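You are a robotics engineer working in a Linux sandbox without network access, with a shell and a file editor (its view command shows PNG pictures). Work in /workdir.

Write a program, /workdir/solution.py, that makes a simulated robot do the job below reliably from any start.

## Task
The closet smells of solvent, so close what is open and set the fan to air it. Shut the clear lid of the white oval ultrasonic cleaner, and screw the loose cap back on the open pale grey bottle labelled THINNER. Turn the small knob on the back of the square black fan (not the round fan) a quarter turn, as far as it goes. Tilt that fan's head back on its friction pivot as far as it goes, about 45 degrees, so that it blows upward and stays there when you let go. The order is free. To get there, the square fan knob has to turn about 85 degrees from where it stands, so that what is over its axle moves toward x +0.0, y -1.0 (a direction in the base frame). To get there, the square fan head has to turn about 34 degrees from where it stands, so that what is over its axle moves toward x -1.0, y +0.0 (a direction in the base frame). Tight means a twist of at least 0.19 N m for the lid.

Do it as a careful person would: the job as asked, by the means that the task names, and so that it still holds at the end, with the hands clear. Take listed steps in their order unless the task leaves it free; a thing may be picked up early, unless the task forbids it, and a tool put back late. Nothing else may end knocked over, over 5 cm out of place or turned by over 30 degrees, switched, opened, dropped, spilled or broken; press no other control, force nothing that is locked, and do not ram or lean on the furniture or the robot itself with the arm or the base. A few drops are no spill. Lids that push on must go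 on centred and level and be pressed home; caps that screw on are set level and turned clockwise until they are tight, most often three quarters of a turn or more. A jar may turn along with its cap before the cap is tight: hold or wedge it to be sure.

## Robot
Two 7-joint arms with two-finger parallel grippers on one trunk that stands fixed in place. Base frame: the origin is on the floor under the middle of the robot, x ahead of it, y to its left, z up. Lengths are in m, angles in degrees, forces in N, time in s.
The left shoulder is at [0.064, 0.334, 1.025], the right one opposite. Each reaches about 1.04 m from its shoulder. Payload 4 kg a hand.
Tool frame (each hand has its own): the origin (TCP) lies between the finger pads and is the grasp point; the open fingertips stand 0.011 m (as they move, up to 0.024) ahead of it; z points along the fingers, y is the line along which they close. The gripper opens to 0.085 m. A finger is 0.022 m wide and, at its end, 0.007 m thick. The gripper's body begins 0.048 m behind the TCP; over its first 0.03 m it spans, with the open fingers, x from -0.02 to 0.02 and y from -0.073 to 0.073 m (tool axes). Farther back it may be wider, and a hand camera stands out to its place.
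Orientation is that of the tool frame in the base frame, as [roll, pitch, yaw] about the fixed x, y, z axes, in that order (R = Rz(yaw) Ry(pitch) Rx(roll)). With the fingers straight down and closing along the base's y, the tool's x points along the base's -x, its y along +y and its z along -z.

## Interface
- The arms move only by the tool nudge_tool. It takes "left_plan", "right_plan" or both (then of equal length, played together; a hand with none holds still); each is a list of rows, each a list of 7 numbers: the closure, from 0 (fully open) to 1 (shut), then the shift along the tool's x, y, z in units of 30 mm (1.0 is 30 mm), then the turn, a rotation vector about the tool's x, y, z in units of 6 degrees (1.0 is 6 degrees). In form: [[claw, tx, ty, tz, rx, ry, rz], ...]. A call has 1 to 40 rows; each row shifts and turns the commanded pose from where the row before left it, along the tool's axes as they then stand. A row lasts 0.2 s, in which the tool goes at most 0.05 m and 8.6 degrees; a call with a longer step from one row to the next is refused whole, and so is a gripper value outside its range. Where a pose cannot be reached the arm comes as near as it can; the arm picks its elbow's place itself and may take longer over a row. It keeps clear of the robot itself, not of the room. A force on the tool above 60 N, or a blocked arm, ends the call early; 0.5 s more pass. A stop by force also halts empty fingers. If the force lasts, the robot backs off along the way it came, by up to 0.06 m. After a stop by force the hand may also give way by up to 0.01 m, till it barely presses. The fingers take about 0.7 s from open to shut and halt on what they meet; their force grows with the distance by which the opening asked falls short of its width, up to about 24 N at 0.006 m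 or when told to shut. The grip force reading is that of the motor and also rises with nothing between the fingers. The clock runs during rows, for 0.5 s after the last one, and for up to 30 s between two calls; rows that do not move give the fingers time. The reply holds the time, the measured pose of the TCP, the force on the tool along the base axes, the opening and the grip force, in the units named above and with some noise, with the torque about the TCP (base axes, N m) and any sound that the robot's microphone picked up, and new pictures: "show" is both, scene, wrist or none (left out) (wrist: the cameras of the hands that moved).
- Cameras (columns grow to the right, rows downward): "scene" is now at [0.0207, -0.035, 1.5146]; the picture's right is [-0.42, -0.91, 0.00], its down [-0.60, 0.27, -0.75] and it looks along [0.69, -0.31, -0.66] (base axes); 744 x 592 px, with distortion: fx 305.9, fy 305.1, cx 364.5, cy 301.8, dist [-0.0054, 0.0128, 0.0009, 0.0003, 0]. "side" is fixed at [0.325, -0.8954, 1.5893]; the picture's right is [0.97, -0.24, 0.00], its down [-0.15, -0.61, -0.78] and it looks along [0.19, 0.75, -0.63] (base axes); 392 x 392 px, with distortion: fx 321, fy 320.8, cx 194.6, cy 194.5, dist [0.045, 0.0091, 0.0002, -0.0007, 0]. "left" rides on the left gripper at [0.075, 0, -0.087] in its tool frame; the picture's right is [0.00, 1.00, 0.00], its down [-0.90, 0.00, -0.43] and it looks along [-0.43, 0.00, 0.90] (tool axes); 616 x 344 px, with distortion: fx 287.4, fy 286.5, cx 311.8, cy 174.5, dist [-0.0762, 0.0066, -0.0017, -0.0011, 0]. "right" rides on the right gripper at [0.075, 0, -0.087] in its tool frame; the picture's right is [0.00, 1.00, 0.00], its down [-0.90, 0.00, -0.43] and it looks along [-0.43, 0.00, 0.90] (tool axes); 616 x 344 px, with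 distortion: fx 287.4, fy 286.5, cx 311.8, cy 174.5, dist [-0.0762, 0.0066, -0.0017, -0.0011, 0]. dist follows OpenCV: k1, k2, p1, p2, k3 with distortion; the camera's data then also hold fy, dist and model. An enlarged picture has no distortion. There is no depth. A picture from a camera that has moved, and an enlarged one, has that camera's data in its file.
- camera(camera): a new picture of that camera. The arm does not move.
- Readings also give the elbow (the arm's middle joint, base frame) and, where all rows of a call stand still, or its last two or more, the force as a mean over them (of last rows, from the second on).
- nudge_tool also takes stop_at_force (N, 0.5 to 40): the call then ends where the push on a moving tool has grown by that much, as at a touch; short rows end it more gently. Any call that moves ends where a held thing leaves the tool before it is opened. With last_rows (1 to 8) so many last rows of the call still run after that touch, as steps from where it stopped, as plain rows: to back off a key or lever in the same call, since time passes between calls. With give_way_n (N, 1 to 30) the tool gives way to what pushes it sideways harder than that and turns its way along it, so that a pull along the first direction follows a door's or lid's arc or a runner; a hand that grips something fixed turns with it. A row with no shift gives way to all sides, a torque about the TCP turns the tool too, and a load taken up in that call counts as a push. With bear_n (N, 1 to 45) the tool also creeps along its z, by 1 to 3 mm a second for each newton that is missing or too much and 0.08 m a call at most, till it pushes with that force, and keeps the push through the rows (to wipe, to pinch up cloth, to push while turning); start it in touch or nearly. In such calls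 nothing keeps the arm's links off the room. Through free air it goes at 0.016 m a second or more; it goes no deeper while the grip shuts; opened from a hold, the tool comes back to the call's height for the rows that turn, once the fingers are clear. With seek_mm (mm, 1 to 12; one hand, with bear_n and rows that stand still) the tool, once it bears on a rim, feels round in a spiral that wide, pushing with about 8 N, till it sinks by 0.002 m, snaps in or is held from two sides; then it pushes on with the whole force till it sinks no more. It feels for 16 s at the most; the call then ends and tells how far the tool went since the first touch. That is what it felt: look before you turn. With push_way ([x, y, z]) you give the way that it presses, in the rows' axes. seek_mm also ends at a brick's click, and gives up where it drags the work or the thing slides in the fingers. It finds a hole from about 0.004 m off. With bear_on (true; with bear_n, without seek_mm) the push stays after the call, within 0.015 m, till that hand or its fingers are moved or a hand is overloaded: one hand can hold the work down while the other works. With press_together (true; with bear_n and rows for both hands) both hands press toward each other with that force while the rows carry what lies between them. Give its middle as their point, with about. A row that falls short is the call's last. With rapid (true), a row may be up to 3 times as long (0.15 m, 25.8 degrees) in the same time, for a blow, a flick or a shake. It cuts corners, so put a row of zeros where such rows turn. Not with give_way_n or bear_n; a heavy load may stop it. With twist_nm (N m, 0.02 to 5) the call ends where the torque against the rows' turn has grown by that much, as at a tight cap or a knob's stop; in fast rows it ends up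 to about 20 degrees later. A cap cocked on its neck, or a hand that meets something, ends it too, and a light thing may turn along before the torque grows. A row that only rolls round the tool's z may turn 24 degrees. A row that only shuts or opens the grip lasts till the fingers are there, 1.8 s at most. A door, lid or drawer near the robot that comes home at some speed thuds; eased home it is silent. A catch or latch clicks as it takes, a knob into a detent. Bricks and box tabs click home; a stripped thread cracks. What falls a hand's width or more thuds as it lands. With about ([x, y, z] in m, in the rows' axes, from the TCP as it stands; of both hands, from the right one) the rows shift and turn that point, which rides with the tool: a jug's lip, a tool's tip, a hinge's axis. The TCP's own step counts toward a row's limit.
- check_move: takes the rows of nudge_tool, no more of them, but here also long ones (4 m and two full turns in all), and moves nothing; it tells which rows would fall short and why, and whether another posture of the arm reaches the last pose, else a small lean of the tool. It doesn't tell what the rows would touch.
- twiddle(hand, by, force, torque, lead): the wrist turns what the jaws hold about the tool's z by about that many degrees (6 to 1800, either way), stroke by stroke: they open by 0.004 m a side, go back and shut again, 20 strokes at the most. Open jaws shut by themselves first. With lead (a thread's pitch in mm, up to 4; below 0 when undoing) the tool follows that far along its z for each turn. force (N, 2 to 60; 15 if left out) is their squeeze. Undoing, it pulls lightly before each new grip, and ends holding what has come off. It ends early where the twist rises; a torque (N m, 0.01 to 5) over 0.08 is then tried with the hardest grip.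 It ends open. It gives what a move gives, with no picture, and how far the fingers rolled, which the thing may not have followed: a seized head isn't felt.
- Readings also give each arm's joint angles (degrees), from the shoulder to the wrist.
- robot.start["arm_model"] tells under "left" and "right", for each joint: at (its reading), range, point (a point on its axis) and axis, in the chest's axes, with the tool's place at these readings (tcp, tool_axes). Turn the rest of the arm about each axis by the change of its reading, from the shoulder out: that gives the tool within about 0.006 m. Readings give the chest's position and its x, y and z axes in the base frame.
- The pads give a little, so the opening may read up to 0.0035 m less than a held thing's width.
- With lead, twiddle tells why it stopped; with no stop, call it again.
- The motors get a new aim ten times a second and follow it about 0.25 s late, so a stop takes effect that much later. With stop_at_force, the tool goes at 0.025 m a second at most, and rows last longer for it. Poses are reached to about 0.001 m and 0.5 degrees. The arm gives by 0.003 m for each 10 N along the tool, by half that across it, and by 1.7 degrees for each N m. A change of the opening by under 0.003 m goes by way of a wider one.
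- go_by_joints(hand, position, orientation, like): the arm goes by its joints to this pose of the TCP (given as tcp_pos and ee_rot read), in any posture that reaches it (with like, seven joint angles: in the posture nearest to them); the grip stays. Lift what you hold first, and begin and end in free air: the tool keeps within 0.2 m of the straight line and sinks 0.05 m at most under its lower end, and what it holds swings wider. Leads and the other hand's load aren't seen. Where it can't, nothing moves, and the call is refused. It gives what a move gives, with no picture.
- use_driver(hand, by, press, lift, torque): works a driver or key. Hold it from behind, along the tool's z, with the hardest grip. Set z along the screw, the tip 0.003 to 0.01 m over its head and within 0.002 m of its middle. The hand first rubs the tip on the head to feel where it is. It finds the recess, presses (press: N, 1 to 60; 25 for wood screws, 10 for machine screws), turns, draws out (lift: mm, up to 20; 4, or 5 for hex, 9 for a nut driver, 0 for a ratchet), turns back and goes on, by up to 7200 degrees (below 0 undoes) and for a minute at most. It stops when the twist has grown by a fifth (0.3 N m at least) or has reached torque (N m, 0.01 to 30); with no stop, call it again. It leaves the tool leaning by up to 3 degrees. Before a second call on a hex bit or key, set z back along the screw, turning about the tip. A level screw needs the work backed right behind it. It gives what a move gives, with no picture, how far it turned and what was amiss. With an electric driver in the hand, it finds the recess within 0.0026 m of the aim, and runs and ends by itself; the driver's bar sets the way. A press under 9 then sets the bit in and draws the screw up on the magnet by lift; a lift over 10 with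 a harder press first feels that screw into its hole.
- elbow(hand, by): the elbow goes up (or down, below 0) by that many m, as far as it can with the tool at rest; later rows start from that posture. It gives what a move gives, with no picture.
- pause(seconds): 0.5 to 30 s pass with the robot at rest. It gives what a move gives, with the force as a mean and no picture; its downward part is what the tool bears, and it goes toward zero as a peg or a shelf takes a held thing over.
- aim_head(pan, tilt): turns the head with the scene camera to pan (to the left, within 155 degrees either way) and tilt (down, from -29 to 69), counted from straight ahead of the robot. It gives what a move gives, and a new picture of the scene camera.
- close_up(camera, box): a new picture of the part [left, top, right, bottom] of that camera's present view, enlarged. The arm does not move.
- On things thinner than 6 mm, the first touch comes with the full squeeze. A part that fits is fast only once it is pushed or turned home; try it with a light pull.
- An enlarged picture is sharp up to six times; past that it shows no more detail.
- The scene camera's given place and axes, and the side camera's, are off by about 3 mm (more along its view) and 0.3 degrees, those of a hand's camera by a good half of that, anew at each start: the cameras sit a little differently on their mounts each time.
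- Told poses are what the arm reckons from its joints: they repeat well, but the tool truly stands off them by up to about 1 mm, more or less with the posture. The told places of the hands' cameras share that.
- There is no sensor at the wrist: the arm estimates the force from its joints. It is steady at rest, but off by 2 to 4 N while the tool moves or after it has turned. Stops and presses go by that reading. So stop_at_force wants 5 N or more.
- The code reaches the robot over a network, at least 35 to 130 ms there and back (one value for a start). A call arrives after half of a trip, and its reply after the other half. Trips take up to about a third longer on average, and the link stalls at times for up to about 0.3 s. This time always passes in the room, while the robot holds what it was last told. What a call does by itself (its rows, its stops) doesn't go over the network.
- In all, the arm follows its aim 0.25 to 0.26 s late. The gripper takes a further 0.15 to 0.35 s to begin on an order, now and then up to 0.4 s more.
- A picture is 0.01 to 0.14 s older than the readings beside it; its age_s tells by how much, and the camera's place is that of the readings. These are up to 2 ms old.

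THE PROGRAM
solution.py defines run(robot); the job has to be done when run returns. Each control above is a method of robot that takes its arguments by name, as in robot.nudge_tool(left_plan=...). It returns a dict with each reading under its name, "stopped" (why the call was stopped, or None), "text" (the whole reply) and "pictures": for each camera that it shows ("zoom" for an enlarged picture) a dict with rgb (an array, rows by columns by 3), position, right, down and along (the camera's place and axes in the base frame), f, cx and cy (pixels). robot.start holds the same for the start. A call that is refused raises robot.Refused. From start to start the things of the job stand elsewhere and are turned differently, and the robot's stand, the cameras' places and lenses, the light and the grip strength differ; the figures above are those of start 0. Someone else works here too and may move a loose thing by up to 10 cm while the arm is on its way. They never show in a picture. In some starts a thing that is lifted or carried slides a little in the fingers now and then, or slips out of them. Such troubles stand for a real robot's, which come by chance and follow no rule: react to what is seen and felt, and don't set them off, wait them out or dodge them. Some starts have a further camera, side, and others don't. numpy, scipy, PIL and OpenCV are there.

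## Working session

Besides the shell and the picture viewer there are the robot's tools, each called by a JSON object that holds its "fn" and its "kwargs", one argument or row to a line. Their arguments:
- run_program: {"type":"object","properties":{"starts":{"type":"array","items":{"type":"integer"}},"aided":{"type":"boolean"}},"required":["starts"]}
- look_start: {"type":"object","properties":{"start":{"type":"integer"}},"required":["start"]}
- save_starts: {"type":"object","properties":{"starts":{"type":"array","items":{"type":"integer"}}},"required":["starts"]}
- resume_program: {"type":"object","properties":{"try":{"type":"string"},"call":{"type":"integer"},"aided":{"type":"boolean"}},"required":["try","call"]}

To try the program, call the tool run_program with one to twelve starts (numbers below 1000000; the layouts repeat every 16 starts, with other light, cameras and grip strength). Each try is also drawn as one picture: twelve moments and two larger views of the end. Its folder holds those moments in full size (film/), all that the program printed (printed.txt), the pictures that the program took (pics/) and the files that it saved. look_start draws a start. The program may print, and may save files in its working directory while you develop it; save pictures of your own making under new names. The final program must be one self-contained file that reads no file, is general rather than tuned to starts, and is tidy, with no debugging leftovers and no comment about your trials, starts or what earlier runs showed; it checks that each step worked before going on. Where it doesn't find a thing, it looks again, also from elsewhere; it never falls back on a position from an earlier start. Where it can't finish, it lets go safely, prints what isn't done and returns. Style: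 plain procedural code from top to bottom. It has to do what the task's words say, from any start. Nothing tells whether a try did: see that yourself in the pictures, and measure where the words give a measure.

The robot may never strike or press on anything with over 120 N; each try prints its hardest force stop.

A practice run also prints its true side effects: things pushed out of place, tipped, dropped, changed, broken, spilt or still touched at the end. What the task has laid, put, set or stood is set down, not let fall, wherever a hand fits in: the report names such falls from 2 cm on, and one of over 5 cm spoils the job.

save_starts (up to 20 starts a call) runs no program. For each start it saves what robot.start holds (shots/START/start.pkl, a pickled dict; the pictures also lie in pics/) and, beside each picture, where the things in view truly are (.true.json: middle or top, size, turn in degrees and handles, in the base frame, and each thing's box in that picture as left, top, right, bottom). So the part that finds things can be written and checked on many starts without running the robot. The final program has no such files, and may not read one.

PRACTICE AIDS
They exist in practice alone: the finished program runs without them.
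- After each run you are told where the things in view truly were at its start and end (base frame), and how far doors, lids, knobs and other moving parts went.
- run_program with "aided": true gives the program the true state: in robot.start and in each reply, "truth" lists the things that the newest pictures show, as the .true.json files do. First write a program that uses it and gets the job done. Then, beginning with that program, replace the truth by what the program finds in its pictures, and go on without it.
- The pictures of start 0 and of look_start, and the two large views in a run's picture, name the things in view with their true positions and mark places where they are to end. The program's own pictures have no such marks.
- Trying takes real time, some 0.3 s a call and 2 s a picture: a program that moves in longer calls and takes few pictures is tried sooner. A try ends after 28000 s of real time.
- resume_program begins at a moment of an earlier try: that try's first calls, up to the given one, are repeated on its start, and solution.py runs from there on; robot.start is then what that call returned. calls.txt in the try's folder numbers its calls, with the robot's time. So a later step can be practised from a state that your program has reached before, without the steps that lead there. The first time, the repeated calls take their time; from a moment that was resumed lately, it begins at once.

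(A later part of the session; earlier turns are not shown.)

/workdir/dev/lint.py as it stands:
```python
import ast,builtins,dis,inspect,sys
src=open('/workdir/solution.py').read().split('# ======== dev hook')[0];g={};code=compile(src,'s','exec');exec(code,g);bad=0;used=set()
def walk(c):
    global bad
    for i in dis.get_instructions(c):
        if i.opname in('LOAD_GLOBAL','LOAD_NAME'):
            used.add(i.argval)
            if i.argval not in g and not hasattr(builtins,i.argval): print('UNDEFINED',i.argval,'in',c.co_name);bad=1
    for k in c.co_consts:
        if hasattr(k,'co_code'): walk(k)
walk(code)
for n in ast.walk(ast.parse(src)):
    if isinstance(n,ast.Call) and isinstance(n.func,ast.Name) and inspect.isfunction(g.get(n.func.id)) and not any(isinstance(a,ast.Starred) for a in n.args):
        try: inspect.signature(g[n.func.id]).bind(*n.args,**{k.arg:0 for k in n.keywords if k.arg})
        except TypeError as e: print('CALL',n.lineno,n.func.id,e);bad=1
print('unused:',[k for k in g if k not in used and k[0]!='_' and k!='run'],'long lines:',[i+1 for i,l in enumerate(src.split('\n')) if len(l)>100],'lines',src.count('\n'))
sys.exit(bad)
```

```bash
cd /workdir/dev; cat build.sh; wc -l src/*; cat src/a_head.py
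```

```text
#!/bin/sh
# build.sh final | hook [extra file]
cd /workdir/dev/src
if [ "$1" = final ]; then cat [a-y]_*.py > /workdir/solution.py; else cat [a-z]_*.py $2 > /workdir/solution.py; fi
python3 -m py_compile /workdir/solution.py && rm -rf /workdir/__pycache__
python3 /workdir/dev/lint.py && python3 -c "exec(open(\"/workdir/solution.py\").read())" && echo BUILD OK
  281 src/a_head.py
  197 src/b_move.py
  126 src/c_fan.py
  202 src/d_cap.py
   54 src/z_hook.py
  860 total
"""Shuts the ultrasonic cleaner, sets the square fan to air the closet and caps the thinner bottle.

Things are found by matching the outlines of simple 3D models to the edges in the pictures: first
with the head camera, then from close by with a hand's camera. Lengths are in m, angles in degrees.
A pose is a pair (position, axes), where the columns of axes are the tool's x, y and z.
"""
import cv2
import numpy as np
from scipy.ndimage import map_coordinates
from scipy.optimize import least_squares
from scipy.spatial.transform import Rotation

X, Y, Z = np.eye(3)
BENCH = 0.8                 # height of the bench top
OPEN = 0.085                # full opening of a gripper
WRIST = 0.31                # from the TCP back to the middle of the wrist

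HINGE_HEIGHT = 0.121        # the cleaner's hinge, over the bench
LID_TAB = np.array([-0.137, 0, -0.006])       # tip of the shut lid's tab, from the hinge
PIVOT_HEIGHT = 0.095        # the fan's pivot, over the bench
KNOB_FACE = np.array([-0.034, 0.041, 0.0453])   # from the pivot of the upright head
BOTTLE_HEIGHT = 0.188
CAP_RADIUS, CAP_HALF = 0.0157, 0.011
CAP_SEAT = 0.0055           # from the bottle's mouth down to the middle of the cap on it

state = {}                  # newest readings, asked openings, camera data, where things were seen


# ---------------------------------------------------------------- geometry

def spin(axis, angle):
    return Rotation.from_rotvec(np.asarray(axis, float) * np.radians(angle)).as_matrix()


def heading(azimuth):
    return spin(Z, azimuth) @ X


def azimuth_of(vector):
    return np.degrees(np.arctan2(vector[1], vector[0]))


def pointing(azimuth, pitch):
    """Tool axes with the fingers toward the azimuth, pitched down, and the camera on top.

    Past a pitch of 90 the hand leans toward the azimuth, and the camera comes to hang under it.
    """
    return spin(Z, azimuth) @ spin(Y, pitch) @ np.column_stack([Z, -Y, X])


def backed(pose, back, up=0.0):
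    """The pose drawn back along the fingers and raised."""
    return pose[0] - back * pose[1][:, 2] + up * Z, pose[1]


# ---------------------------------------------------------------- models
# A model maps its parameters, which begin with a place, and a picture to a shape:
# convex solids, whose joint silhouette counts, and lines that are drawn on them.

def ring(radius, z, facing=0.0, span=180.0):
    a = np.radians(facing + np.linspace(-span, span, 41))
    return np.column_stack([radius * np.cos(a), radius * np.sin(a), np.full(41, z)])


def lathe(*profile):
    return np.concatenate([ring(radius, z) for radius, z in profile])


def rounded(half_x, half_y, radius, z):
    corner = ring(radius, z, 45, 45)[::5] + [half_x - radius, half_y - radius, 0]
    return np.concatenate([corner * [i, j, 1] for i in (-1, 1) for j in (-1, 1)])


def oval(half_x, half_y, power):
    circle = ring(1, 0)
    return circle / np.linalg.norm(circle, power, axis=1, keepdims=True) * [half_x, half_y, 0]


def placed(parts, axes, origin):
    return [part @ axes.T + origin for part in parts]


def cleaner_model(p, pic):
    """Parameters: hinge, yaw, opening angle."""
    tab = np.array([[0.011, -0.014, 0], [0, -0.014, 0], [0, 0.014, 0], [0.011, 0.014, 0]])
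    lid = [oval(0.0616, 0.0888, 2.42) - [0.0666, 0, 0.0075], tab + LID_TAB]
    tank = oval(0.0495, 0.074, 2.69) - [0.0661, 0, 0.0093]
    return [], placed([tank] + placed(lid, spin(Y, p[4]), 0), spin(Z, p[3]), p[:3])


def fan_model(p, pic):
    """Parameters: pivot, yaw, tilt of the head."""
    layers = [(0.0036, -0.0208), (0, -0.013), (0, 0.011), (0.0036, 0.0195)]
    head = np.concatenate([rounded(0.068 - cut, 0.069 - cut, 0.036 - cut, x) for cut, x in layers])
    knob = lathe((0.0095, 0), (0.0095, 0.014))[:, ::-1] + KNOB_FACE
    foot = np.concatenate([rounded(0.042, 0.073, 0.03, z - PIVOT_HEIGHT) for z in (0, 0.007)])
    profile = [(-0.035, -0.084), (0.035, -0.084), (-0.0095, 0.0105), (0.0095, 0.0105)]
    cheek = np.array([[x, y, z] for x, z in profile for y in (0.0713, 0.0763)])
    parts = placed([head[:, ::-1], knob], spin(-Y, p[4]), 0) + [foot, cheek, cheek * [1, -1, 1]]
    return placed(parts, spin(Z, p[3]), p[:3]), []


def neck_model(p, pic):
    """Parameters: middle of the bottle's mouth."""
    facing = azimuth_of(pic["position"] - p[:3])
    solids = [lathe((0.0125, -0.022), (0.0125, 0)), lathe((0.0156, -0.0238), (0.0156, -0.0218))]
    return placed(solids, np.eye(3), p[:3]), [ring(0.0118, 0, facing, 80) + p[:3]]


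def cap_axes(p):
    return spin([p[3], p[4], 0], 1)


def cap_model(p, pic):
    """Parameters: middle of the cap, and the x and y of the rotation vector that tips it."""
    eye = cap_axes(p).T @ (pic["position"] - p[:3])
    solid = lathe((CAP_RADIUS, -CAP_HALF), (CAP_RADIUS, 0.0085), (0.0147, 0.0108), (0.012, 0.0118))
    lines = []
    if eye[2] > 0.02:
        lines = [ring(0.0147, 0.0108, azimuth_of(eye), 70)]
    if eye[2] < -0.02:
        lines = [ring(0.014, -CAP_HALF)]
    return placed([solid], cap_axes(p), p[:3]), placed(lines, cap_axes(p), p[:3])


def bottle_model(p, pic):
    """Parameters: middle of the bottle's mouth, and whether the cap is on it."""
    facing = azimuth_of(pic["position"] - p[:3])
    foot = p[:3] - BOTTLE_HEIGHT * Z
    body = lathe((0.0254, 0), (0.0284, 0.004), (0.0284, 0.118), (0.0264, 0.128), (0.0131, 0.16))
    solids, lines = neck_model(p, pic)
    if p[3]:
        solids[:1], lines = cap_model(np.r_[p[:3] - CAP_SEAT * Z, 0, 0], pic)
    label = [ring(0.0284, z, facing, 70) + foot for z in (0.0258, 0.1177)]
    return solids + [body + foot], lines + label


# ---------------------------------------------------------------- matching
# Places and directions in a picture are complex numbers: column + 1j * row.

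def project(pic, points):
    ray = points - pic["position"]
    across = ray @ pic["right"] + 1j * (ray @ pic["down"])
    return pic["cx"] + 1j * pic["cy"] + pic["f"] * across / np.maximum(ray @ pic["along"], 0.01)


def onto_plane(pic, pixels, point, normal):
    """Where the rays through these pixels meet a plane."""
    slope = (np.asarray(pixels)[..., None] - pic["cx"] - 1j * pic["cy"]) / pic["f"]
    ray = pic["along"] + slope.real * pic["right"] + slope.imag * pic["down"]
    return pic["position"] + ray * ((point - pic["position"]) @ normal / (ray @ normal))[..., None]


def edge_field(pic, blur):
    """Sharp edges, of length near 1 whatever their contrast, and at twice their normal's angle."""
    if blur not in pic["edges"]:
        image = cv2.GaussianBlur(pic["rgb"].astype(np.float32), (0, 0), 0.9)
        field = ((cv2.Sobel(image, -1, 1, 0) + 1j * cv2.Sobel(image, -1, 0, 1)) ** 2).sum(2)
        strength = np.sqrt(np.abs(field))
        crest = np.maximum(strength - cv2.GaussianBlur(strength, (0, 0), 3), 0)
        scale = cv2.dilate(crest, np.ones((5, 5))) + np.percentile(strength, 30) + 12
        field *= np.hypot(1, blur) * crest / scale / (strength ** 2 + 1e-6)
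        field = (cv2.GaussianBlur(field.real, (0, 0), blur)
                 + 1j * cv2.GaussianBlur(field.imag, (0, 0), blur))
        pic["edges"][blur] = field / np.maximum(1, np.abs(field))
    return pic["edges"][blur]


def edge_support(pic, pixels, normals, blur):
    field = map_coordinates(edge_field(pic, blur), [pixels.imag, pixels.real], order=1)
    return (field * np.conj(normals) ** 2).real


def hull_of(pixels):
    """Indices of the closed convex hull."""
    order = cv2.convexHull(np.float32([pixels.real, pixels.imag]).T.copy(), returnPoints=False)
    return np.append(order, order[0])


def outside(pixels, hull):
    return (((pixels[:, None] - hull[:-1]) * np.conj(np.diff(hull))).imag < 0).any(1)


def trace(pic, shape):
    """Even marks along the visible outline, each as two corners and a share of the way between."""
    solids, lines = shape
    corners = project(pic, np.concatenate(solids + lines))
    paths = np.split(np.arange(len(corners)), np.cumsum([len(s) for s in solids + lines])[:-1])
    paths[:len(solids)] = [path[hull_of(corners[path])] for path in paths[:len(solids)]]
    marks = []
    for k, path in enumerate(paths):
        run_length = np.append(0, np.cumsum(np.abs(np.diff(corners[path]))))
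        stops = np.arange(0, run_length[-1], max(2, run_length[-1] / 600))[:-1]
        share, index = np.modf(np.interp(stops, run_length, np.arange(len(path))))
        a, b = path[index.astype(int)], path[index.astype(int) + 1]
        covers = [corners[paths[j]] for j in range(len(solids)) if j != k < len(solids)]
        keep = np.ones(len(a), bool)
        for hull in covers + pic["hidden"]:
            keep &= outside(corners[a] + share * (corners[b] - corners[a]), hull)
        marks.append((a[keep], b[keep], share[keep]))
    return [np.concatenate(column) for column in zip(*marks)]


def outline(pic, shape, marks=None):
    """Pixels and normals along the shape's outline."""
    a, b, share = marks or trace(pic, shape)
    corners = project(pic, np.concatenate(shape[0] + shape[1]))
    along = corners[b] - corners[a]
    return corners[a] + share * along, 1j * along / (np.abs(along) + 1e-12)


def quality(pic, model, p):
    """The share of the model's outline that lies on edges, in the direction where it is least."""
    pixels, normals = outline(pic, model(p, pic))
    weights = (normals * np.exp(1j * np.linspace(0, np.pi, 9))[:, None]).real ** 2
    return np.min(weights @ (edge_support(pic, pixels, normals, 1.2) > 0.2) / (weights.sum(1) + 1))


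def refine(pics, model, guess, spread, reaches):
    """Pulls the outline onto the edges near it; spread tells how freely each parameter gives."""
    steps = np.diag(spread)[np.nonzero(spread)]
    shift = np.zeros(len(steps))
    for reach in reaches:
        p = guess + shift @ steps
        scan = np.arange(-2 * reach, 2 * reach + 0.1, 0.5)[:, None]
        slopes, gaps, weights = [], [], []
        for pic in pics:
            marks = trace(pic, model(p, pic))
            pixels, normals = outline(pic, model(p, pic), marks)
            pull = np.maximum(edge_support(pic, pixels + scan * normals, normals, 0.8), 0)
            pull *= np.exp(-0.5 * (scan / reach) ** 2)
            pull *= np.abs(scan - scan[pull.argmax(0), 0]) < 2
            gaps.append((pull * scan).sum(0) / (pull.sum(0) + 1e-9))
            weights.append(pull.max(0) ** 2)
            moved = np.array([outline(pic, model(p + 0.01 * s, pic), marks)[0] for s in steps])
            slopes.append(100 * ((moved - pixels) * np.conj(normals)).real.T)
        slopes, gaps, weights = map(np.concatenate, (slopes, gaps, weights))
        change = np.zeros(len(shift))
        for _ in range(6):
            weighted = slopes.T * weights / (1 + ((slopes @ change - gaps) / (0.3 * reach)) ** 2)
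            change = np.linalg.solve(weighted @ slopes + np.eye(len(shift)), weighted @ gaps - shift)
        shift += change
    return guess + shift @ steps


def best_fit(pics, model, guesses, spread, reaches):
    """The best of the refined guesses, as (quality, parameters)."""
    fits = [refine(pics, model, guess, spread, reaches) for guess in guesses]
    return max(((np.mean([quality(pic, model, p) for pic in pics]), p) for p in fits),
               key=lambda match: match[0], default=(0.0, None))


def search(pic, model, variants, spread, around, distance):
    """The best match within a distance around a place, as (quality, parameters).

    Each variant gives the parameters from the height on; x and y are searched for.
    """
    rows, columns = pic["rgb"].shape[:2]
    field = np.pad(edge_field(pic, 2.5), 1)
    tile = np.arange(-24, 24, 3)
    tile = (tile + 1j * tile[:, None]).ravel()
    hits = []
    for centre in [u + 1j * v for u in range(24, columns, 48) for v in range(24, rows, 48)]:
        for height, *rest in variants:
            place = onto_plane(pic, centre, height * Z, Z)
            if (np.linalg.norm(place[:2] - around[:2]) > distance
                    or (place - pic["position"]) @ pic["along"] < 0.05):
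                continue
            shape = model(np.r_[place, rest], pic)
            marks = trace(pic, shape)
            a, b, share = marks = [column[::len(column) // 120 + 1] for column in marks]
            corners = np.concatenate(shape[0] + shape[1]) - place
            places = onto_plane(pic, centre + tile, height * Z, Z)
            points = corners[a] + share[:, None] * (corners[b] - corners[a]) + places[:, None]
            tried = project(pic, points) + 1.5 + 1.5j
            found = field[tried.imag.astype(int).clip(0, rows + 1),
                          tried.real.astype(int).clip(0, columns + 1)]
            score = (found @ np.conj(outline(pic, shape, marks)[1]) ** 2).real / (len(a) + 1)
            hits.append((score.max(), np.r_[places[score.argmax()], rest]))
    guesses = [guess for _, guess in sorted(hits, key=lambda hit: -hit[0])[:10]]
    return best_fit([pic], model, guesses, spread, (8, 6, 5, 4, 3, 2, 2))
```

```bash
cd /workdir/dev; cat src/b_move.py src/c_fan.py
```

```text
# ---------------------------------------------------------------- moving

PARKED = {"left": (np.array([0.40, 0.32, 1.15]), pointing(225, 90)),
          "right": (np.array([0.42, -0.55, 1.18]), pointing(0, 90))}
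# Joint angles by which the right wrist bends over backward, with the arm drawn in from the shelves.
WRIST_FLIP = np.array([[-25, -12, 0, 112, 25, 50, 10], [-25, -15, 0, 120, 65, -20, -15],
                       [-25, -5, 0, 120, 105, -85, -45]])


def act(robot, control, **arguments):
    state.update(getattr(robot, control)(**arguments))


def tool_pose(hand):
    axes = Rotation.from_euler("xyz", state[hand + "_ee_rot"], degrees=True).as_matrix()
    return np.array(state[hand + "_tcp_pos"]), axes


def is_at(hand, pose, tolerance=0.015):
    position, axes = tool_pose(hand)
    return max(np.linalg.norm(position - pose[0]), 0.1 * np.abs(axes - pose[1]).max()) < tolerance


def set_grip(robot, hand, width):
    """Asks for an opening and returns the one that the fingers come to."""
    state[hand + " claw"] = float(1 - width / OPEN)
    act(robot, "nudge_tool", **{hand + "_plan": [[state[hand + " claw"], 0, 0, 0, 0, 0, 0]]})
    return state[hand + "_gripper_width"]


def try_move(robot, hand, poses, step=0.04, rest=0, **options):
    """Moves in straight lines through the poses, and tells whether nothing stopped the hand."""
    position, axes = tool_pose(hand)
    rows = []
    for goal, goal_axes in poses:
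        turn = Rotation.from_matrix(axes.T @ goal_axes).as_rotvec(degrees=True)
        count = int(max(np.linalg.norm(goal - position) / step, np.linalg.norm(turn) / 8)) + 1
        for i in range(count):
            shift = (goal - position) @ axes @ spin(turn, i / count)
            rows.append([*(shift / count / 0.03), *(turn / count / 6)])
        position, axes = goal, goal_axes
    rows = [[state[hand + " claw"], *map(float, row)] for row in rows + [[0] * 6] * rest]
    for first in range(0, len(rows), 40):
        act(robot, "nudge_tool", **{hand + "_plan": rows[first:first + 40]}, **options)
        if state["stopped"]:
            return False
    return True


def move(robot, hand, poses, **options):
    if not (try_move(robot, hand, poses, **options) and is_at(hand, poses[-1])):
        raise RuntimeError(f"the {hand} hand did not arrive ({state['stopped'] or 'fell short'})")


def arm_pose(hand, angles):
    """The tool's pose at these joint angles."""
    arm = state["arm_model"][hand]
    axes, shift = np.eye(3), np.array(state["chest position"])
    for angle, at, point, axis in zip(angles, arm["at"], np.array(arm["point"]), arm["axis"]):
        turn = spin(axis, angle - at)
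        shift, axes = shift + axes @ (point - turn @ point), axes @ turn
    return shift + axes @ arm["tcp"], axes @ np.transpose(arm["tool_axes"])


def posture(hand, pose):
    """Joint angles for a pose, with the elbow up; the wrist bends back for a hand that lies flat."""
    def misfit(angles):
        position, axes = arm_pose(hand, angles)
        return np.r_[100 * (position - pose[0]), 20 * (axes - pose[1]).ravel(),
                     angles * [0.001, 0, 0.01, 0, 0.001, 0, 0.001]]

    bend = -60 if lies_flat(pose) else 60
    limits = np.transpose(state["arm_model"][hand]["range"])
    limits[:, 5] = limits[:, 5].clip(bend - 60, bend + 60)
    fits = [least_squares(misfit, [0, 20, 0, 80, 0, bend, roll], bounds=limits, max_nfev=60)
            for roll in (0, 120, -120)]
    return min(fits, key=lambda fit: fit.cost).x


def lies_flat(pose):
    return pose[1][2, 2] > -0.4


def travel(robot, hand, pose):
    """Goes through free air to a pose, and arrives in an easy posture."""
    route = [(pose, posture(hand, pose))]
    if hand == "right" and lies_flat(pose) != (state["right_joint angles"][5] < -30):
        route[:0] = [(arm_pose(hand, angles), angles)
                     for angles in WRIST_FLIP[::1 if lies_flat(pose) else -1]]
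    for (position, axes), angles in route:
        orientation = Rotation.from_matrix(axes).as_euler("xyz", degrees=True)
        act(robot, "go_by_joints", hand=hand, position=position.tolist(),
            orientation=orientation.tolist(), like=angles.tolist())
        if state["stopped"]:
            raise RuntimeError(f"the {hand} arm was stopped ({state['stopped']})")


def withdraw(robot, hand):
    """Opens a hand that is down among the things, and takes it back and up."""
    if tool_pose(hand)[0][2] < 1.07:
        set_grip(robot, hand, min(state[hand + "_gripper_width"] + 0.022, OPEN))
        clear = backed(tool_pose(hand), 0.06)
        try_move(robot, hand, [clear], step=0.015)
        try_move(robot, hand, [backed(clear, 0, max(1.08 - clear[0][2], 0))])


def park(robot, hand):
    if not is_at(hand, PARKED[hand]):
        travel(robot, hand, PARKED[hand])


# ---------------------------------------------------------------- looking

# For each thing: its model, the variants to search for, their spread, and its rough radius.
THINGS = {
    "cleaner": (cleaner_model,
                [(BENCH + HINGE_HEIGHT, yaw, angle) for yaw in range(-30, 31, 10)
                 for angle in (0, 70, 82, 94)],
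                [0.01, 0.01, 0.001, 5, 5], 0.17),
    "fan": (fan_model,
            [(BENCH + PIVOT_HEIGHT, yaw, tilt) for yaw in range(-36, 37, 12) for tilt in (5, 25, 45)],
            [0.01, 0.01, 0.002, 5, 5], 0.13),
    "bottle": (bottle_model, [(BENCH + BOTTLE_HEIGHT, capped) for capped in (0, 1)],
               [0.01, 0.01, 0.001, 0], 0.2),
    "cap": (cap_model, [(BENCH + CAP_HALF, 0, 0)], [0.01, 0.01, 0.0005, 1, 1], 0.05),
}
BENCH_SPOTS = [np.array([x, y, BENCH + 0.08]) for x in (0.5, 0.8) for y in (-0.55, -0.25, 0.05, 0.35)]


def note_camera(camera):
    """Keeps a camera's lens and its place: in the room for the head's, else on the tool."""
    pic = state["pictures"][camera]
    origin, axes = (np.zeros(3), np.eye(3)) if camera == "scene" else tool_pose(camera)
    mount = {key: np.array(pic[key]) @ axes for key in ("right", "down", "along")}
    state[camera + " camera"] = {**pic, **mount, "position": (pic["position"] - origin) @ axes}


def camera_now(camera):
    mount = state[camera + " camera"]
    origin, axes = (np.zeros(3), np.eye(3)) if camera == "scene" else tool_pose(camera)
    view = {key: axes @ mount[key] for key in ("right", "down", "along")}
    return {**mount, **view, "position": origin + axes @ mount["position"]}


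def look(robot, camera, point, radius):
    """An enlarged picture of what lies within the radius around a point."""
    view = camera_now(camera)
    ray = point - view["position"]
    distance = np.linalg.norm(ray)
    if camera == "scene" and ray @ view["along"] < 0.97 * distance:
        tilt = min(np.degrees(np.arcsin(-ray[2] / distance)), 68)
        act(robot, "aim_head", pan=float(azimuth_of(ray)), tilt=float(tilt))
        note_camera(camera)
        view = camera_now(camera)
    size = np.array(view["rgb"].shape[1::-1])
    half = size * np.clip(radius * view["f"] / distance / size[1], 1 / 12, 1 / 2)
    pixel = project(view, point)
    middle = np.clip([pixel.real, pixel.imag], half, size - half)
    act(robot, "close_up", camera=camera, box=[int(v) for v in (*(middle - half), *(middle + half))])
    pic = {key: np.array(value) for key, value in state["pictures"]["zoom"].items()}
    return {**pic, "edges": {}, "hidden": []}


def sight(robot, camera, thing, point, radius=None, least=0.55):
    """The thing's parameters, if one picture around the point shows it, else None."""
    model, variants, spread, own_radius = THINGS[thing]
    radius = radius or own_radius
    score, p = search(look(robot, camera, point, radius), model, variants, spread, point, 1.5 * radius)
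    return p if score >= least else None


def inspect(robot, camera, thing, point, radius=None):
    p = sight(robot, camera, thing, point, radius)
    if p is None:
        raise RuntimeError(f"the {camera} camera does not show the {thing} where it was")
    return p


def locate(robot, thing, begin_at):
    """Looks over the bench for a thing: with the head, and failing that with each hand."""
    spots = sorted(BENCH_SPOTS, key=lambda spot: np.linalg.norm(spot[:2] - begin_at[:2]))
    views = [("scene", spot) for spot in spots[:6]]
    views += [("left" if spot[1] > 0 else "right", spot) for spot in spots[:3]]
    for camera, spot in views:
        if camera != "scene":
            axes = pointing(180, 95) if camera == "left" else pointing(0, 45)
            travel(robot, camera, (np.array([0.42, spot[1], 1.15]), axes))
        p = sight(robot, camera, thing, spot, 0.24, least=0.4)
        if p is not None:
            p = sight(robot, camera, thing, p[:3], least=0.6)
        if camera != "scene":
            park(robot, camera)
        if p is not None:
            return p
    raise RuntimeError(f"the {thing} was not found")


# ---------------------------------------------------------------- the cleaner

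def shut_cleaner(robot):
    """Takes the lid's tab between half-open fingers: one draws it down, the other bears it."""
    cleaner = locate(robot, "cleaner", np.array([0.8, -0.25]))
    if cleaner[4] < 7:
        return
    axes = pointing(cleaner[3], 45) @ spin(Z, -90)
    travel(robot, "right", (cleaner[:3] + spin(Z, cleaner[3]) @ [-0.17, 0.03, 0.2], axes))
    set_grip(robot, "right", OPEN)
    cleaner = inspect(robot, "right", "cleaner", cleaner[:3])
    hinge, yaw, opening = cleaner[:3], cleaner[3], cleaner[4]
    vantage = tool_pose("right")

    def at_tab(angle, over_middle):
        """The pose with the tab 0.007 behind the TCP and this far toward the upper finger."""
        tab = hinge + spin(Z, yaw) @ spin(Y, angle) @ LID_TAB
        return tab + axes @ [0, -over_middle, 0.007], axes

    set_grip(robot, "right", 0.056)
    move(robot, "right", [backed(at_tab(opening, 0.019), 0.05)])
    move(robot, "right", [at_tab(opening, 0.019)], step=0.012)
    move(robot, "right", [at_tab(a, 0.026) for a in np.linspace(opening, 72, 4)], step=0.01)
    set_grip(robot, "right", 0.032)
    move(robot, "right", [at_tab(a, np.interp(a, [45, 66], [-0.015, 0.014]))
                          for a in range(63, 35, -3)])
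    set_grip(robot, "right", 0.05)
    move(robot, "right", [at_tab(a, -0.024) for a in range(30, 11, -3)])
    slid_out = tool_pose("right")[0] - 0.032 * heading(yaw) - 0.004 * Z, axes
    move(robot, "right", [slid_out], step=0.003)
    move(robot, "right", [backed(slid_out, 0.02), vantage])
    park(robot, "right")
    opening = inspect(robot, "scene", "cleaner", hinge)[4]
    if opening >= 7:
        raise RuntimeError(f"the lid is still open by {opening:.0f} degrees")


# ---------------------------------------------------------------- the fan

def over_fan(fan):
    return fan[:3] + spin(Z, fan[3]) @ [-0.085, 0, 0.165], pointing(fan[3], 68)


def visit_fan(robot, fan):
    """Brings the right hand over the fan, and measures the fan from there."""
    travel(robot, "right", over_fan(fan))
    return inspect(robot, "right", "fan", fan[:3], 0.09)


def head_axes(yaw, tilt):
    return spin(Z, yaw) @ spin(-Y, tilt)


def knob_angle(robot, fan):
    """How far the knob's white stripe has turned from pointing down, seen by the head."""
    axes = head_axes(*fan[3:])
    face = fan[:3] + axes @ KNOB_FACE
    pic = look(robot, "scene", face, 0.04)
    grey = cv2.GaussianBlur(pic["rgb"].mean(2), (0, 0), 1)
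    rows, columns = np.indices(grey.shape)
    flat = (onto_plane(pic, columns + 1j * rows, face, axes[:, 0]) - face) @ axes @ [0, 1j, -1]
    near = np.abs(flat) < 0.011
    _, labels = cv2.connectedComponents(np.uint8(grey > 0.7 * grey[near].max()
                                                 + 0.3 * np.median(grey[near])))
    stripe = flat[labels == labels[near][grey[near].argmax()]]
    return (np.angle(np.sum((stripe - stripe.mean()) ** 2), deg=True) / 2 + 45) % 180 - 45


def turn_knob(robot):
    """Pinches the knob from above and swings the hand around the knob's axle."""
    fan = locate(robot, "fan", np.array([0.5, -0.55]))
    if knob_angle(robot, fan) > 86:
        return
    fan = visit_fan(robot, fan)
    head = head_axes(*fan[3:])
    axle, face = head[:, 0], fan[:3] + head @ KNOB_FACE

    def at_knob(swing, back=0.0, off=0.0):
        axes = head @ spin(X, swing) @ pointing(0, 84)
        return backed((face - (0.001 + off) * axle, axes), 0.013 + back)

    set_grip(robot, "right", 0.04)
    move(robot, "right", [at_knob(-20, 0.07, 0.01), at_knob(-58, 0.04, 0.01), at_knob(-58, 0, 0.01)])
    move(robot, "right", [at_knob(-58)], step=0.004)
    if not 0.017 < set_grip(robot, "right", 0.015) < 0.023:
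        raise RuntimeError("the fingers did not close on the knob")
    try_move(robot, "right", [at_knob(swing) for swing in range(-53, 43, 5)])
    set_grip(robot, "right", 0.04)
    move(robot, "right", [at_knob(42, 0, 0.012), at_knob(42, 0.05, 0.012), over_fan(fan)])
    park(robot, "right")
    angle = knob_angle(robot, locate(robot, "fan", fan))
    if angle <= 86:
        raise RuntimeError(f"the knob stands at {angle:.0f} degrees")


def tilt_fan(robot):
    """Takes the top of the head and swings it around its pivot, bearing down a little."""
    fan = visit_fan(robot, locate(robot, "fan", np.array([0.5, -0.55])))
    if fan[4] > 43:
        return
    pivot, yaw, tilt = fan[:3], fan[3], fan[4]

    def at_head(angle):
        head = head_axes(yaw, angle)
        return pivot + head @ [0, -0.003, 0.062], head @ pointing(-90, 108)

    set_grip(robot, "right", 0.075)
    travel(robot, "right", backed(at_head(tilt), 0.1))
    move(robot, "right", [at_head(tilt)], step=0.015, rest=2)
    unloaded = state["right_contact_force"][2]
    if not 0.035 < set_grip(robot, "right", 0) < 0.052:
        raise RuntimeError("the fingers did not close on the fan's head")
    for stage in (24, 36, 44, 47):
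        if stage > tilt:
            angles = np.linspace(tilt, stage, int((stage - tilt) / 4) + 2)[1:]
            try_move(robot, "right", [at_head(angle) for angle in angles], rest=2)
            excess = state["right_contact_force"][2] - unloaded - 6
            pivot, tilt = pivot + np.clip(0.0002 * excess, -0.001, 0.003) * Z, stage
    set_grip(robot, "right", 0.075)
    move(robot, "right", [backed(tool_pose("right"), 0.04), backed(at_head(25), 0.1)])
    tilt = visit_fan(robot, fan)[4]
    if tilt <= 43:
        raise RuntimeError(f"the head stands at {tilt:.0f} degrees")
    park(robot, "right")
```

```bash
cd /workdir/dev; cat src/d_cap.py src/z_hook.py x1.py; cat ed.py sm.py tl.py
```

```text
# ---------------------------------------------------------------- the bottle

def clearance(pose, mouth):
    """The least distance of the half-open left hand from the bottle."""
    sections = [(-0.011, 0.011, 0.035, 0.02), (-0.02, 0.02, 0.058, -0.04),
                (-0.06, 0.09, 0.045, -0.08), (-0.06, 0.09, 0.045, -0.13)]
    points = np.array([[x, y, z] for low, high, half, z in sections
                       for x in np.linspace(low, high, 6) for y in np.linspace(-half, half, 5)])
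    points = points @ pose[1].T + pose[0] - mouth
    radius = np.interp(points[:, 2], [-0.06, -0.03], [0.028, 0.016])
    return np.min(np.hypot(points[:, 0], points[:, 1]) - radius)


def cap_grasp(cap, mouth):
    """A grip from above that leans toward the robot, or away from the bottle if that is near."""
    def grasp(azimuth):
        return backed((cap[:3] + 0.005 * Z, pointing(azimuth, 115)), 0.012)

    return grasp(max(range(90, 271, 10), key=lambda azimuth:
                     min(clearance(grasp(azimuth), mouth), 0.015) - 1e-5 * abs(azimuth - 180)))


def pick_cap(robot, cap, mouth):
    """Takes the cap in the left hand and returns its pose in that hand's tool frame."""
    set_grip(robot, "left", 0.055)
    grasp = cap_grasp(cap, mouth)
    travel(robot, "left", backed(grasp, 0.06, 0.17))
    move(robot, "left", [backed(grasp, 0.06)])
    cap = inspect(robot, "left", "cap", cap[:3], 0.04)
    grasp = cap_grasp(cap, mouth)
    move(robot, "left", [backed(grasp, 0.04), grasp], step=0.008, stop_at_force=12)
    if not 0.027 < set_grip(robot, "left", 0) < 0.035:
        raise RuntimeError("the fingers did not close on the cap")
    position, axes = state["cap taken at"] = tool_pose("left")
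    move(robot, "left", [backed(grasp, 0.01), backed(grasp, 0.01, 0.22)], step=0.03)
    return (cap[:3] - position) @ axes, cap_axes(cap)[:, 2] @ axes


def carrying(held, place):
    """The left hand's pose that holds the cap level at this place."""
    offset, cap_up = held
    axes = pointing(180, 115)
    axes = Rotation.align_vectors([Z], [axes @ cap_up])[0].as_matrix() @ axes
    return place - axes @ offset, axes


def measure_over_neck(robot, held, mouth):
    """The held cap and the mouth under it, seen from two sides by both hands' cameras."""
    position, axes = tool_pose("left")
    middle = position + axes @ held[0]
    tip = Rotation.align_vectors([axes @ held[1]], [Z])[0].as_rotvec(degrees=True)
    pad = np.array([[x, y, z] for x in (-0.0125, 0.0125) for y in (0.0145, 0.024)
                    for z in (-0.03, 0.0245)])
    pads = placed([pad, pad * [1, -1, 1]], axes, position)
    pics, mouths = [], []
    for hand in ("left", "right"):
        pic = look(robot, hand, (middle + mouth) / 2, 0.05)
        pic["hidden"] = [project(pic, p)[hull_of(project(pic, p))] for p in pads]
        score, seen = search(pic, neck_model, [(mouth[2],)], [0.005, 0.005, 0.0005], mouth, 0.02)
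        if score < 0.35:
            return None
        pics.append(pic)
        mouths.append(seen)
    pics[1]["position"] = pics[1]["position"] + mouths[0] - mouths[1]
    guesses = [np.r_[middle + axes @ slide, tip[:2]] for slide in 0.005 * np.array([0 * X, X, -X, Z, -Z])]
    score, cap = best_fit(pics, cap_model, guesses, [0.005] * 3 + [10] * 2, (16, 12, 9, 7, 5, 3, 2, 2))
    if score < 0.35:
        raise RuntimeError("the cap is not to be seen in the hand")
    return ((cap[:3] - position) @ axes, cap_axes(cap)[:, 2] @ axes), mouths[0]


def beside_bottle(mouth):
    return mouth - 0.13 * heading(85) + 0.035 * Z, pointing(85, 15)


def refind_bottle(robot, mouth):
    for camera in ("right", "left", "scene"):
        seen = sight(robot, camera, "bottle", mouth - 0.08 * Z, 0.24, least=0.4)
        if seen is not None:
            return seen[:3]
    raise RuntimeError("the bottle is no longer to be seen")


def seat_cap(robot, held, mouth):
    """Lowers the held cap, level and centred, onto the neck, and returns where the mouth is."""
    travel(robot, "right", backed(beside_bottle(mouth), 0.03, 0.08))
    move(robot, "right", [beside_bottle(mouth)])
    mouth = refind_bottle(robot, mouth)
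    travel(robot, "left", carrying(held, mouth + 0.05 * Z))
    for _ in range(10):
        measured = measure_over_neck(robot, held, mouth)
        if measured is None:
            move(robot, "left", [carrying(held, mouth + 0.06 * Z)])
            mouth = refind_bottle(robot, mouth)
            move(robot, "right", [beside_bottle(mouth)])
            move(robot, "left", [carrying(held, mouth + 0.05 * Z)])
            continue
        held, mouth = measured
        ready, near, home = (carrying(held, mouth + height * Z) for height in (0.036, 0.017, -0.009))
        if not is_at("left", ready, 0.005):
            move(robot, "left", [ready], step=0.008)
            continue
        try_move(robot, "left", [near, home], step=0.002, stop_at_force=7)
        if tool_pose("left")[0][2] < home[0][2] + 0.011:
            del state["cap taken at"]
            withdraw(robot, "left")
            return mouth
        move(robot, "left", [ready], step=0.005)
    raise RuntimeError("the cap did not go onto the neck")


def bottle_grasp(mouth):
    """A grip on the bottle's body, as far round to the robot's side as the right arm can fold."""
    shoulder = np.add(state["chest position"], state["arm_model"]["right"]["point"][1])
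    for azimuth in range(55, 100, 3):
        grasp = backed((mouth - 0.113 * Z, pointing(azimuth, 15)), 0.003)
        if np.linalg.norm(backed(grasp, WRIST + 0.05)[0] - shoulder) > 0.31:
            break
    return grasp


def hold_bottle(robot, mouth):
    """Takes the bottle in the right hand and returns where its mouth is."""
    set_grip(robot, "right", 0.078)
    travel(robot, "right", backed(beside_bottle(mouth), 0.03, 0.08))
    move(robot, "right", [backed(bottle_grasp(refind_bottle(robot, mouth)), 0.085, 0.08)])
    mouth = refind_bottle(robot, mouth)
    grasp = bottle_grasp(mouth)
    move(robot, "right", [backed(grasp, 0.05), grasp], step=0.012)
    if not 0.05 < set_grip(robot, "right", 0) < 0.06:
        raise RuntimeError("the fingers did not close on the bottle")
    return mouth


def tighten_cap(robot, mouth):
    """Turns the cap in short strokes until three in a row have ended at the asked twist."""
    set_grip(robot, "left", 0.046)
    travel(robot, "left", (mouth + 0.1 * Z, pointing(180, 90)))
    move(robot, "left", [(mouth + 0.05 * Z, pointing(180, 90))])
    score, cap = search(look(robot, "left", mouth, 0.04), cap_model, [(mouth[2] - CAP_SEAT, 0, 0)],
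                        [0.005, 0.005, 0.0002, 1, 1], mouth, 0.02)
    if score < 0.5:
        raise RuntimeError("the cap does not sit level on the neck")
    tight = 0
    for _ in range(24):
        move(robot, "left", [(cap[:3] + 0.014 * Z, pointing(218, 90))], step=0.01)
        act(robot, "twiddle", hand="left", by=50, torque=0.26, lead=4)
        tight = tight + 1 if "torque" in (state["stopped"] or "") else 0
        if tight == 3:
            return
    raise RuntimeError("the cap did not get tight")


def cap_bottle(robot):
    """The right hand holds the bottle, drawn out a little to make room for the upright left hand."""
    bottle = locate(robot, "bottle", np.array([0.5, 0.05]))
    mouth, capped = bottle[:3], bottle[3]
    if not capped:
        mouth = seat_cap(robot, pick_cap(robot, locate(robot, "cap", mouth), mouth), mouth)
    mouth = hold_bottle(robot, mouth)
    position, axes = tool_pose("right")
    move(robot, "right", [(position - 0.025 * X, axes)], step=0.004)
    tighten_cap(robot, mouth - 0.025 * X)
    withdraw(robot, "left")
    move(robot, "right", [(position, axes)], step=0.004)


# ---------------------------------------------------------------- the job

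def let_go(robot):
    """Sets the cap down if it is carried, opens both hands, backs them out and parks them."""
    taken_at = state.pop("cap taken at", None)
    if taken_at and state["left_gripper_width"] > 0.015:
        try_move(robot, "left", [backed(tool_pose("left"), 0, 0.03), backed(taken_at, 0, 0.23),
                                 backed(taken_at, 0, 0.02)])
        try_move(robot, "left", [taken_at], stop_at_force=7)
    for hand in ("left", "right"):
        withdraw(robot, hand)
        park(robot, hand)


def run(robot):
    state.clear()
    state.update(robot.start, **{"left claw": 0.0, "right claw": 0.0})
    for camera in ("scene", "left", "right"):
        note_camera(camera)
    for job, step in (("shutting the cleaner's lid", shut_cleaner),
                      ("turning the fan's knob", turn_knob),
                      ("tilting the fan's head", tilt_fan),
                      ("screwing the cap on the bottle", cap_bottle)):
        for _ in range(3):
            try:
                let_go(robot)
                step(robot)
                break
            except (RuntimeError, robot.Refused) as trouble:
                print(f"Trouble in {job}: {trouble}.")
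        else:
            print(f"Not done: {job}.")
    let_go(robot)


# ======== dev hook (never part of the final program)
import time as _time
np.set_printoptions(precision=4, suppress=True, linewidth=200)
_LOG = []
_print = print
def _w(*a):
    _LOG.append(' '.join(str(x) for x in a))
    open('log.txt', 'w').write('\n'.join(_LOG) + '\n')
def print(*a):
    _print(*a); _w('PRINT', *a)
_KEYS = ('time_s', 'left_', 'right_', 'chest', 'head pan', 'right joints allow', 'left joints allow')
_NAMES = ('lid', 'thinner bottle', 'square fan', 'square fan head', 'square fan knob', 'ultrasonic cleaner lid')
_LAST = {}
_N = [0]
def _truth(r):
    for t in r.get('truth') or []:
        if t['name'] in _NAMES:
            v = {k: t[k] for k in ('centre', 'now', 'yaw', 'tilt') if k in t}
            if _LAST.get(t['name']) != v: _w('      TRUE', t['name'], *v.values())
            _LAST[t['name']] = v
def act(robot, control, **k):
    _N[0] += 1
    try:
        r = getattr(robot, control)(**k)
    except robot.Refused as e:
        _w(_N[0], control, 'REFUSED', e); raise
    state.update(r)
    h = k.get('hand') or ('right' if 'right_plan' in k else 'left')
    extra = [l for l in r['text'].split('\n') if not l.startswith(_KEYS)]
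    if control in ('close_up', 'camera', 'aim_head'):
        _w(_N[0], control, k.get('camera', ''))
    else:
        o = 'right' if h == 'left' else 'left'
        _w(_N[0], control[:5], h[0], len(k.get(h + '_plan', [])), 't', r['time_s'], 'p', r[h + '_tcp_pos'], 'r', r[h + '_ee_rot'], 'F', r[h + '_contact_force'], 'Mz', r[h + '_torque'][2], r[o + '_torque'][2],
           'w', r[h + '_gripper_width'], r[h + '_gripper_force'], 'q', [int(v) for v in r[h + '_joint angles']], *extra)
    _truth(r)
def _wrap(name, show):
    f = globals()[name]
    def g(*a, **k):
        if show is None: _w('==', name)
        v = f(*a, **k)
        if show: _w('   ->', name, *show(a, v))
        return v
    globals()[name] = g
_wrap('search', lambda a, v: (a[1].__name__, round(v[0], 2), v[1]))
_wrap('knob_angle', lambda a, v: (round(v, 1),))
_wrap('measure_over_neck', lambda a, v: (v and (v[0][0], v[0][1], tool_pose('left')[0] + tool_pose('left')[1] @ v[0][0] - v[1]),))
for _n in ('shut_cleaner', 'turn_knob', 'tilt_fan', 'cap_bottle', 'pick_cap', 'seat_cap', 'hold_bottle', 'tighten_cap', 'let_go'): _wrap(_n, None)
_run = run
def run(robot):
    _truth(robot.start)
    _run(robot)

def _begin(robot):
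    state.clear()
    state.update(robot.start, **{"left claw": 0.0, "right claw": 0.0})
    for camera in ("scene", "left", "right"):
        note_camera(camera)
    _truth(robot.start)
    let_go(robot)
def _cap(robot):
    act(robot, "pause", seconds=2)
    act(robot, "camera", camera="scene")
    t = [t for t in state["truth"] if t["name"] == "lid"]
    _w("CAP", t)
    return t[0] if t else None
def run(robot):
    _begin(robot)
    mouth = locate(robot, "bottle", np.array([0.5, 0.05]))[:3]
    cap = locate(robot, "cap", mouth)
    home = cap[:3].copy()
    for h in (0.03, 0.08, 0.15, 0.22, 0.22, None):
        held = pick_cap(robot, cap, mouth)
        move(robot, "left", [carrying(held, home + h * Z if h else mouth + [-0.03, 0.015, 0.05])])
        _w("DROP", h)
        set_grip(robot, "left", 0.036)
        state.pop("cap taken at")
        let_go(robot)
        t = _cap(robot)
        if t is None: return
        cap = np.r_[t["centre"], 0, 0]
        sight(robot, "scene", "cap", cap[:3])
        if t.get("tilt", 0) > 20: 
            g = cap_grasp(cap, mouth)
            travel(robot, "left", backed(g, 0.06, 0.17)); move(robot, "left", [backed(g, 0.06)])
            sight(robot, "left", "cap", cap[:3])
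            return
D='/workdir/dev/src/'
def sub(f,a,b):
    s=open(D+f).read(); assert s.count(a)==1,(f,a,s.count(a)); open(D+f,'w').write(s.replace(a,b))
def between(f,a,b,new):
    s=open(D+f).read(); i=s.index(a); j=s.index(b,i) if b else len(s); open(D+f,'w').write(s[:i]+new+s[j:])
import sys,re,glob,collections
for d in sorted(glob.glob('/workdir/runs/'+sys.argv[1]+'_*')):
    L=open(d+'/log.txt').read().split('\n');sc=collections.defaultdict(list);cam='';tw=[];ex=[];g=0;caps=[];k=[]
    for l in L:
        if ' close_up ' in l: cam=l.split()[-1][0]
        m=re.match(r'\s+-> search (\w+)_model (\S+)',l)
        if m: sc[m[1][:3]+cam.upper()].append(float(m[2]))
        if m and m[1]=='cap' and '[' in l: caps.append('%.2f,%.2f'%tuple(map(float,l[l.index('[')+1:].split()[:2])))
        m=re.search(r' w (\S+) (\S+)',l)
        if m: g=max(g,float(m[2]))
        if 'twidd' in l: tw.append(re.search(r'rolled: (\S+)',l)[1][:-2]+('T' if 'torque asked' in l else '('+l.split('stopped:')[1]+')' if 'stopped' in l else ''))
        elif 'stopped' in l: ex.append(l.split()[0]+':'+l.split('stopped')[1].split(':')[-1][:22])
        if 'heard' in l: ex.append(l.split()[0]+':'+l.split('heard:')[1][:12])
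        if 'PRINT' in l or 'REFUSED' in l: ex.append(l[:170])
        if 'knob_angle' in l: k.append(l.split()[-1])
    print(d[18:],'grip',g,' '.join(f'{a}{min(v):.2f}' for a,v in sc.items()).replace('0.','.'),'knob',*k,'tw',*tw,'cap',*dict.fromkeys(caps),'|',*ex)
import json,glob,time,sys
from PIL import Image
exec(''.join(open(f).read() for f in sorted(glob.glob('/workdir/dev/src/[a-y]_*.py'))))
np.set_printoptions(precision=4,suppress=True,linewidth=200)
R='/workdir/runs/'
def load(f):
    j=json.load(open(f.replace('.png','.json')));p={k:(np.array(v) if isinstance(v,list) else v) for k,v in j.items()}
    p['rgb']=np.array(Image.open(f).convert('RGB'));p['name']=f;p['edges']={};p['hidden']=[]
    if 'dist' in p:
        K=np.array([[p['f'],0,p['cx']],[0,p['fy'],p['cy']],[0,0,1]]);K2=K.copy();K2[1,1]=p['f']
        p['rgb']=cv2.undistort(p['rgb'],K,p['dist'],None,K2)
    return p
def draw(pic,shape,crop=True,size=480,gamma=0.7,text=''):
    px,n=outline(pic,shape);px=px[::2];s=edge_support(pic,px,n[::2],1.2);px=np.c_[px.real,px.imag];im=(255*(pic['rgb']/255)**gamma).astype(np.uint8)
    lo=px.min(0)-20;hi=px.max(0)+20
    if not crop: lo=np.zeros(2);hi=np.array(im.shape[1::-1])
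    k=size/(hi-lo).max();c=(lo+hi)/2
    M=np.array([[k,0,size/2-k*c[0]],[0,k,size/2-k*c[1]]]);im=cv2.warpAffine(im,M,(size,size),flags=cv2.INTER_CUBIC)
    for q,v in zip(px*k+M[:,2],s): cv2.circle(im,(int(q[0]*16),int(q[1]*16)),16,(0,255,0) if v>0.2 else (255,0,0),-1,cv2.LINE_AA,4)
    cv2.putText(im,text,(3,14),0,0.5,(255,255,0),1)
    return im
def sheet(ims,cols,f='/workdir/dev/a.png'):
    ims=list(ims)
    while len(ims)%cols: ims.append(ims[0]*0)
    Image.fromarray(np.vstack([np.hstack(ims[i:i+cols]) for i in range(0,len(ims),cols)])).save(f)
import re
def zooms(run):
    """(call line, picture file, model name, score, params) of each close-up of a run"""
    L=open(R+run+'/log.txt').read().split('\n');fs=sorted(glob.glob(R+run+'/pics/*zoom.png'));k=-1;out={}
    for i,l in enumerate(L):
        if ' close_up ' in l:
            k+=1; m=re.match(r'\s+-> search (\w+) (\S+) \[(.*)\]',next((x for x in L[i+1:i+6] if 'TRUE' not in x),''))
            out[int(l.split()[0])]=(l.split()[-1],fs[k])+((m[1],float(m[2]),np.array(m[3].split(),float)) if m else (None,0,None))
    return out
def show(run,calls,size=400,crop=True):
    z=zooms(run);ims=[]
    for c in calls:
        cam,f,m,s,p=z[c];pic=load(f);ims.append(draw(pic,globals()[m](p,pic),crop=crop,size=size,text=f'{run[4:]} {c} {cam} {s}'))
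    return ims
```

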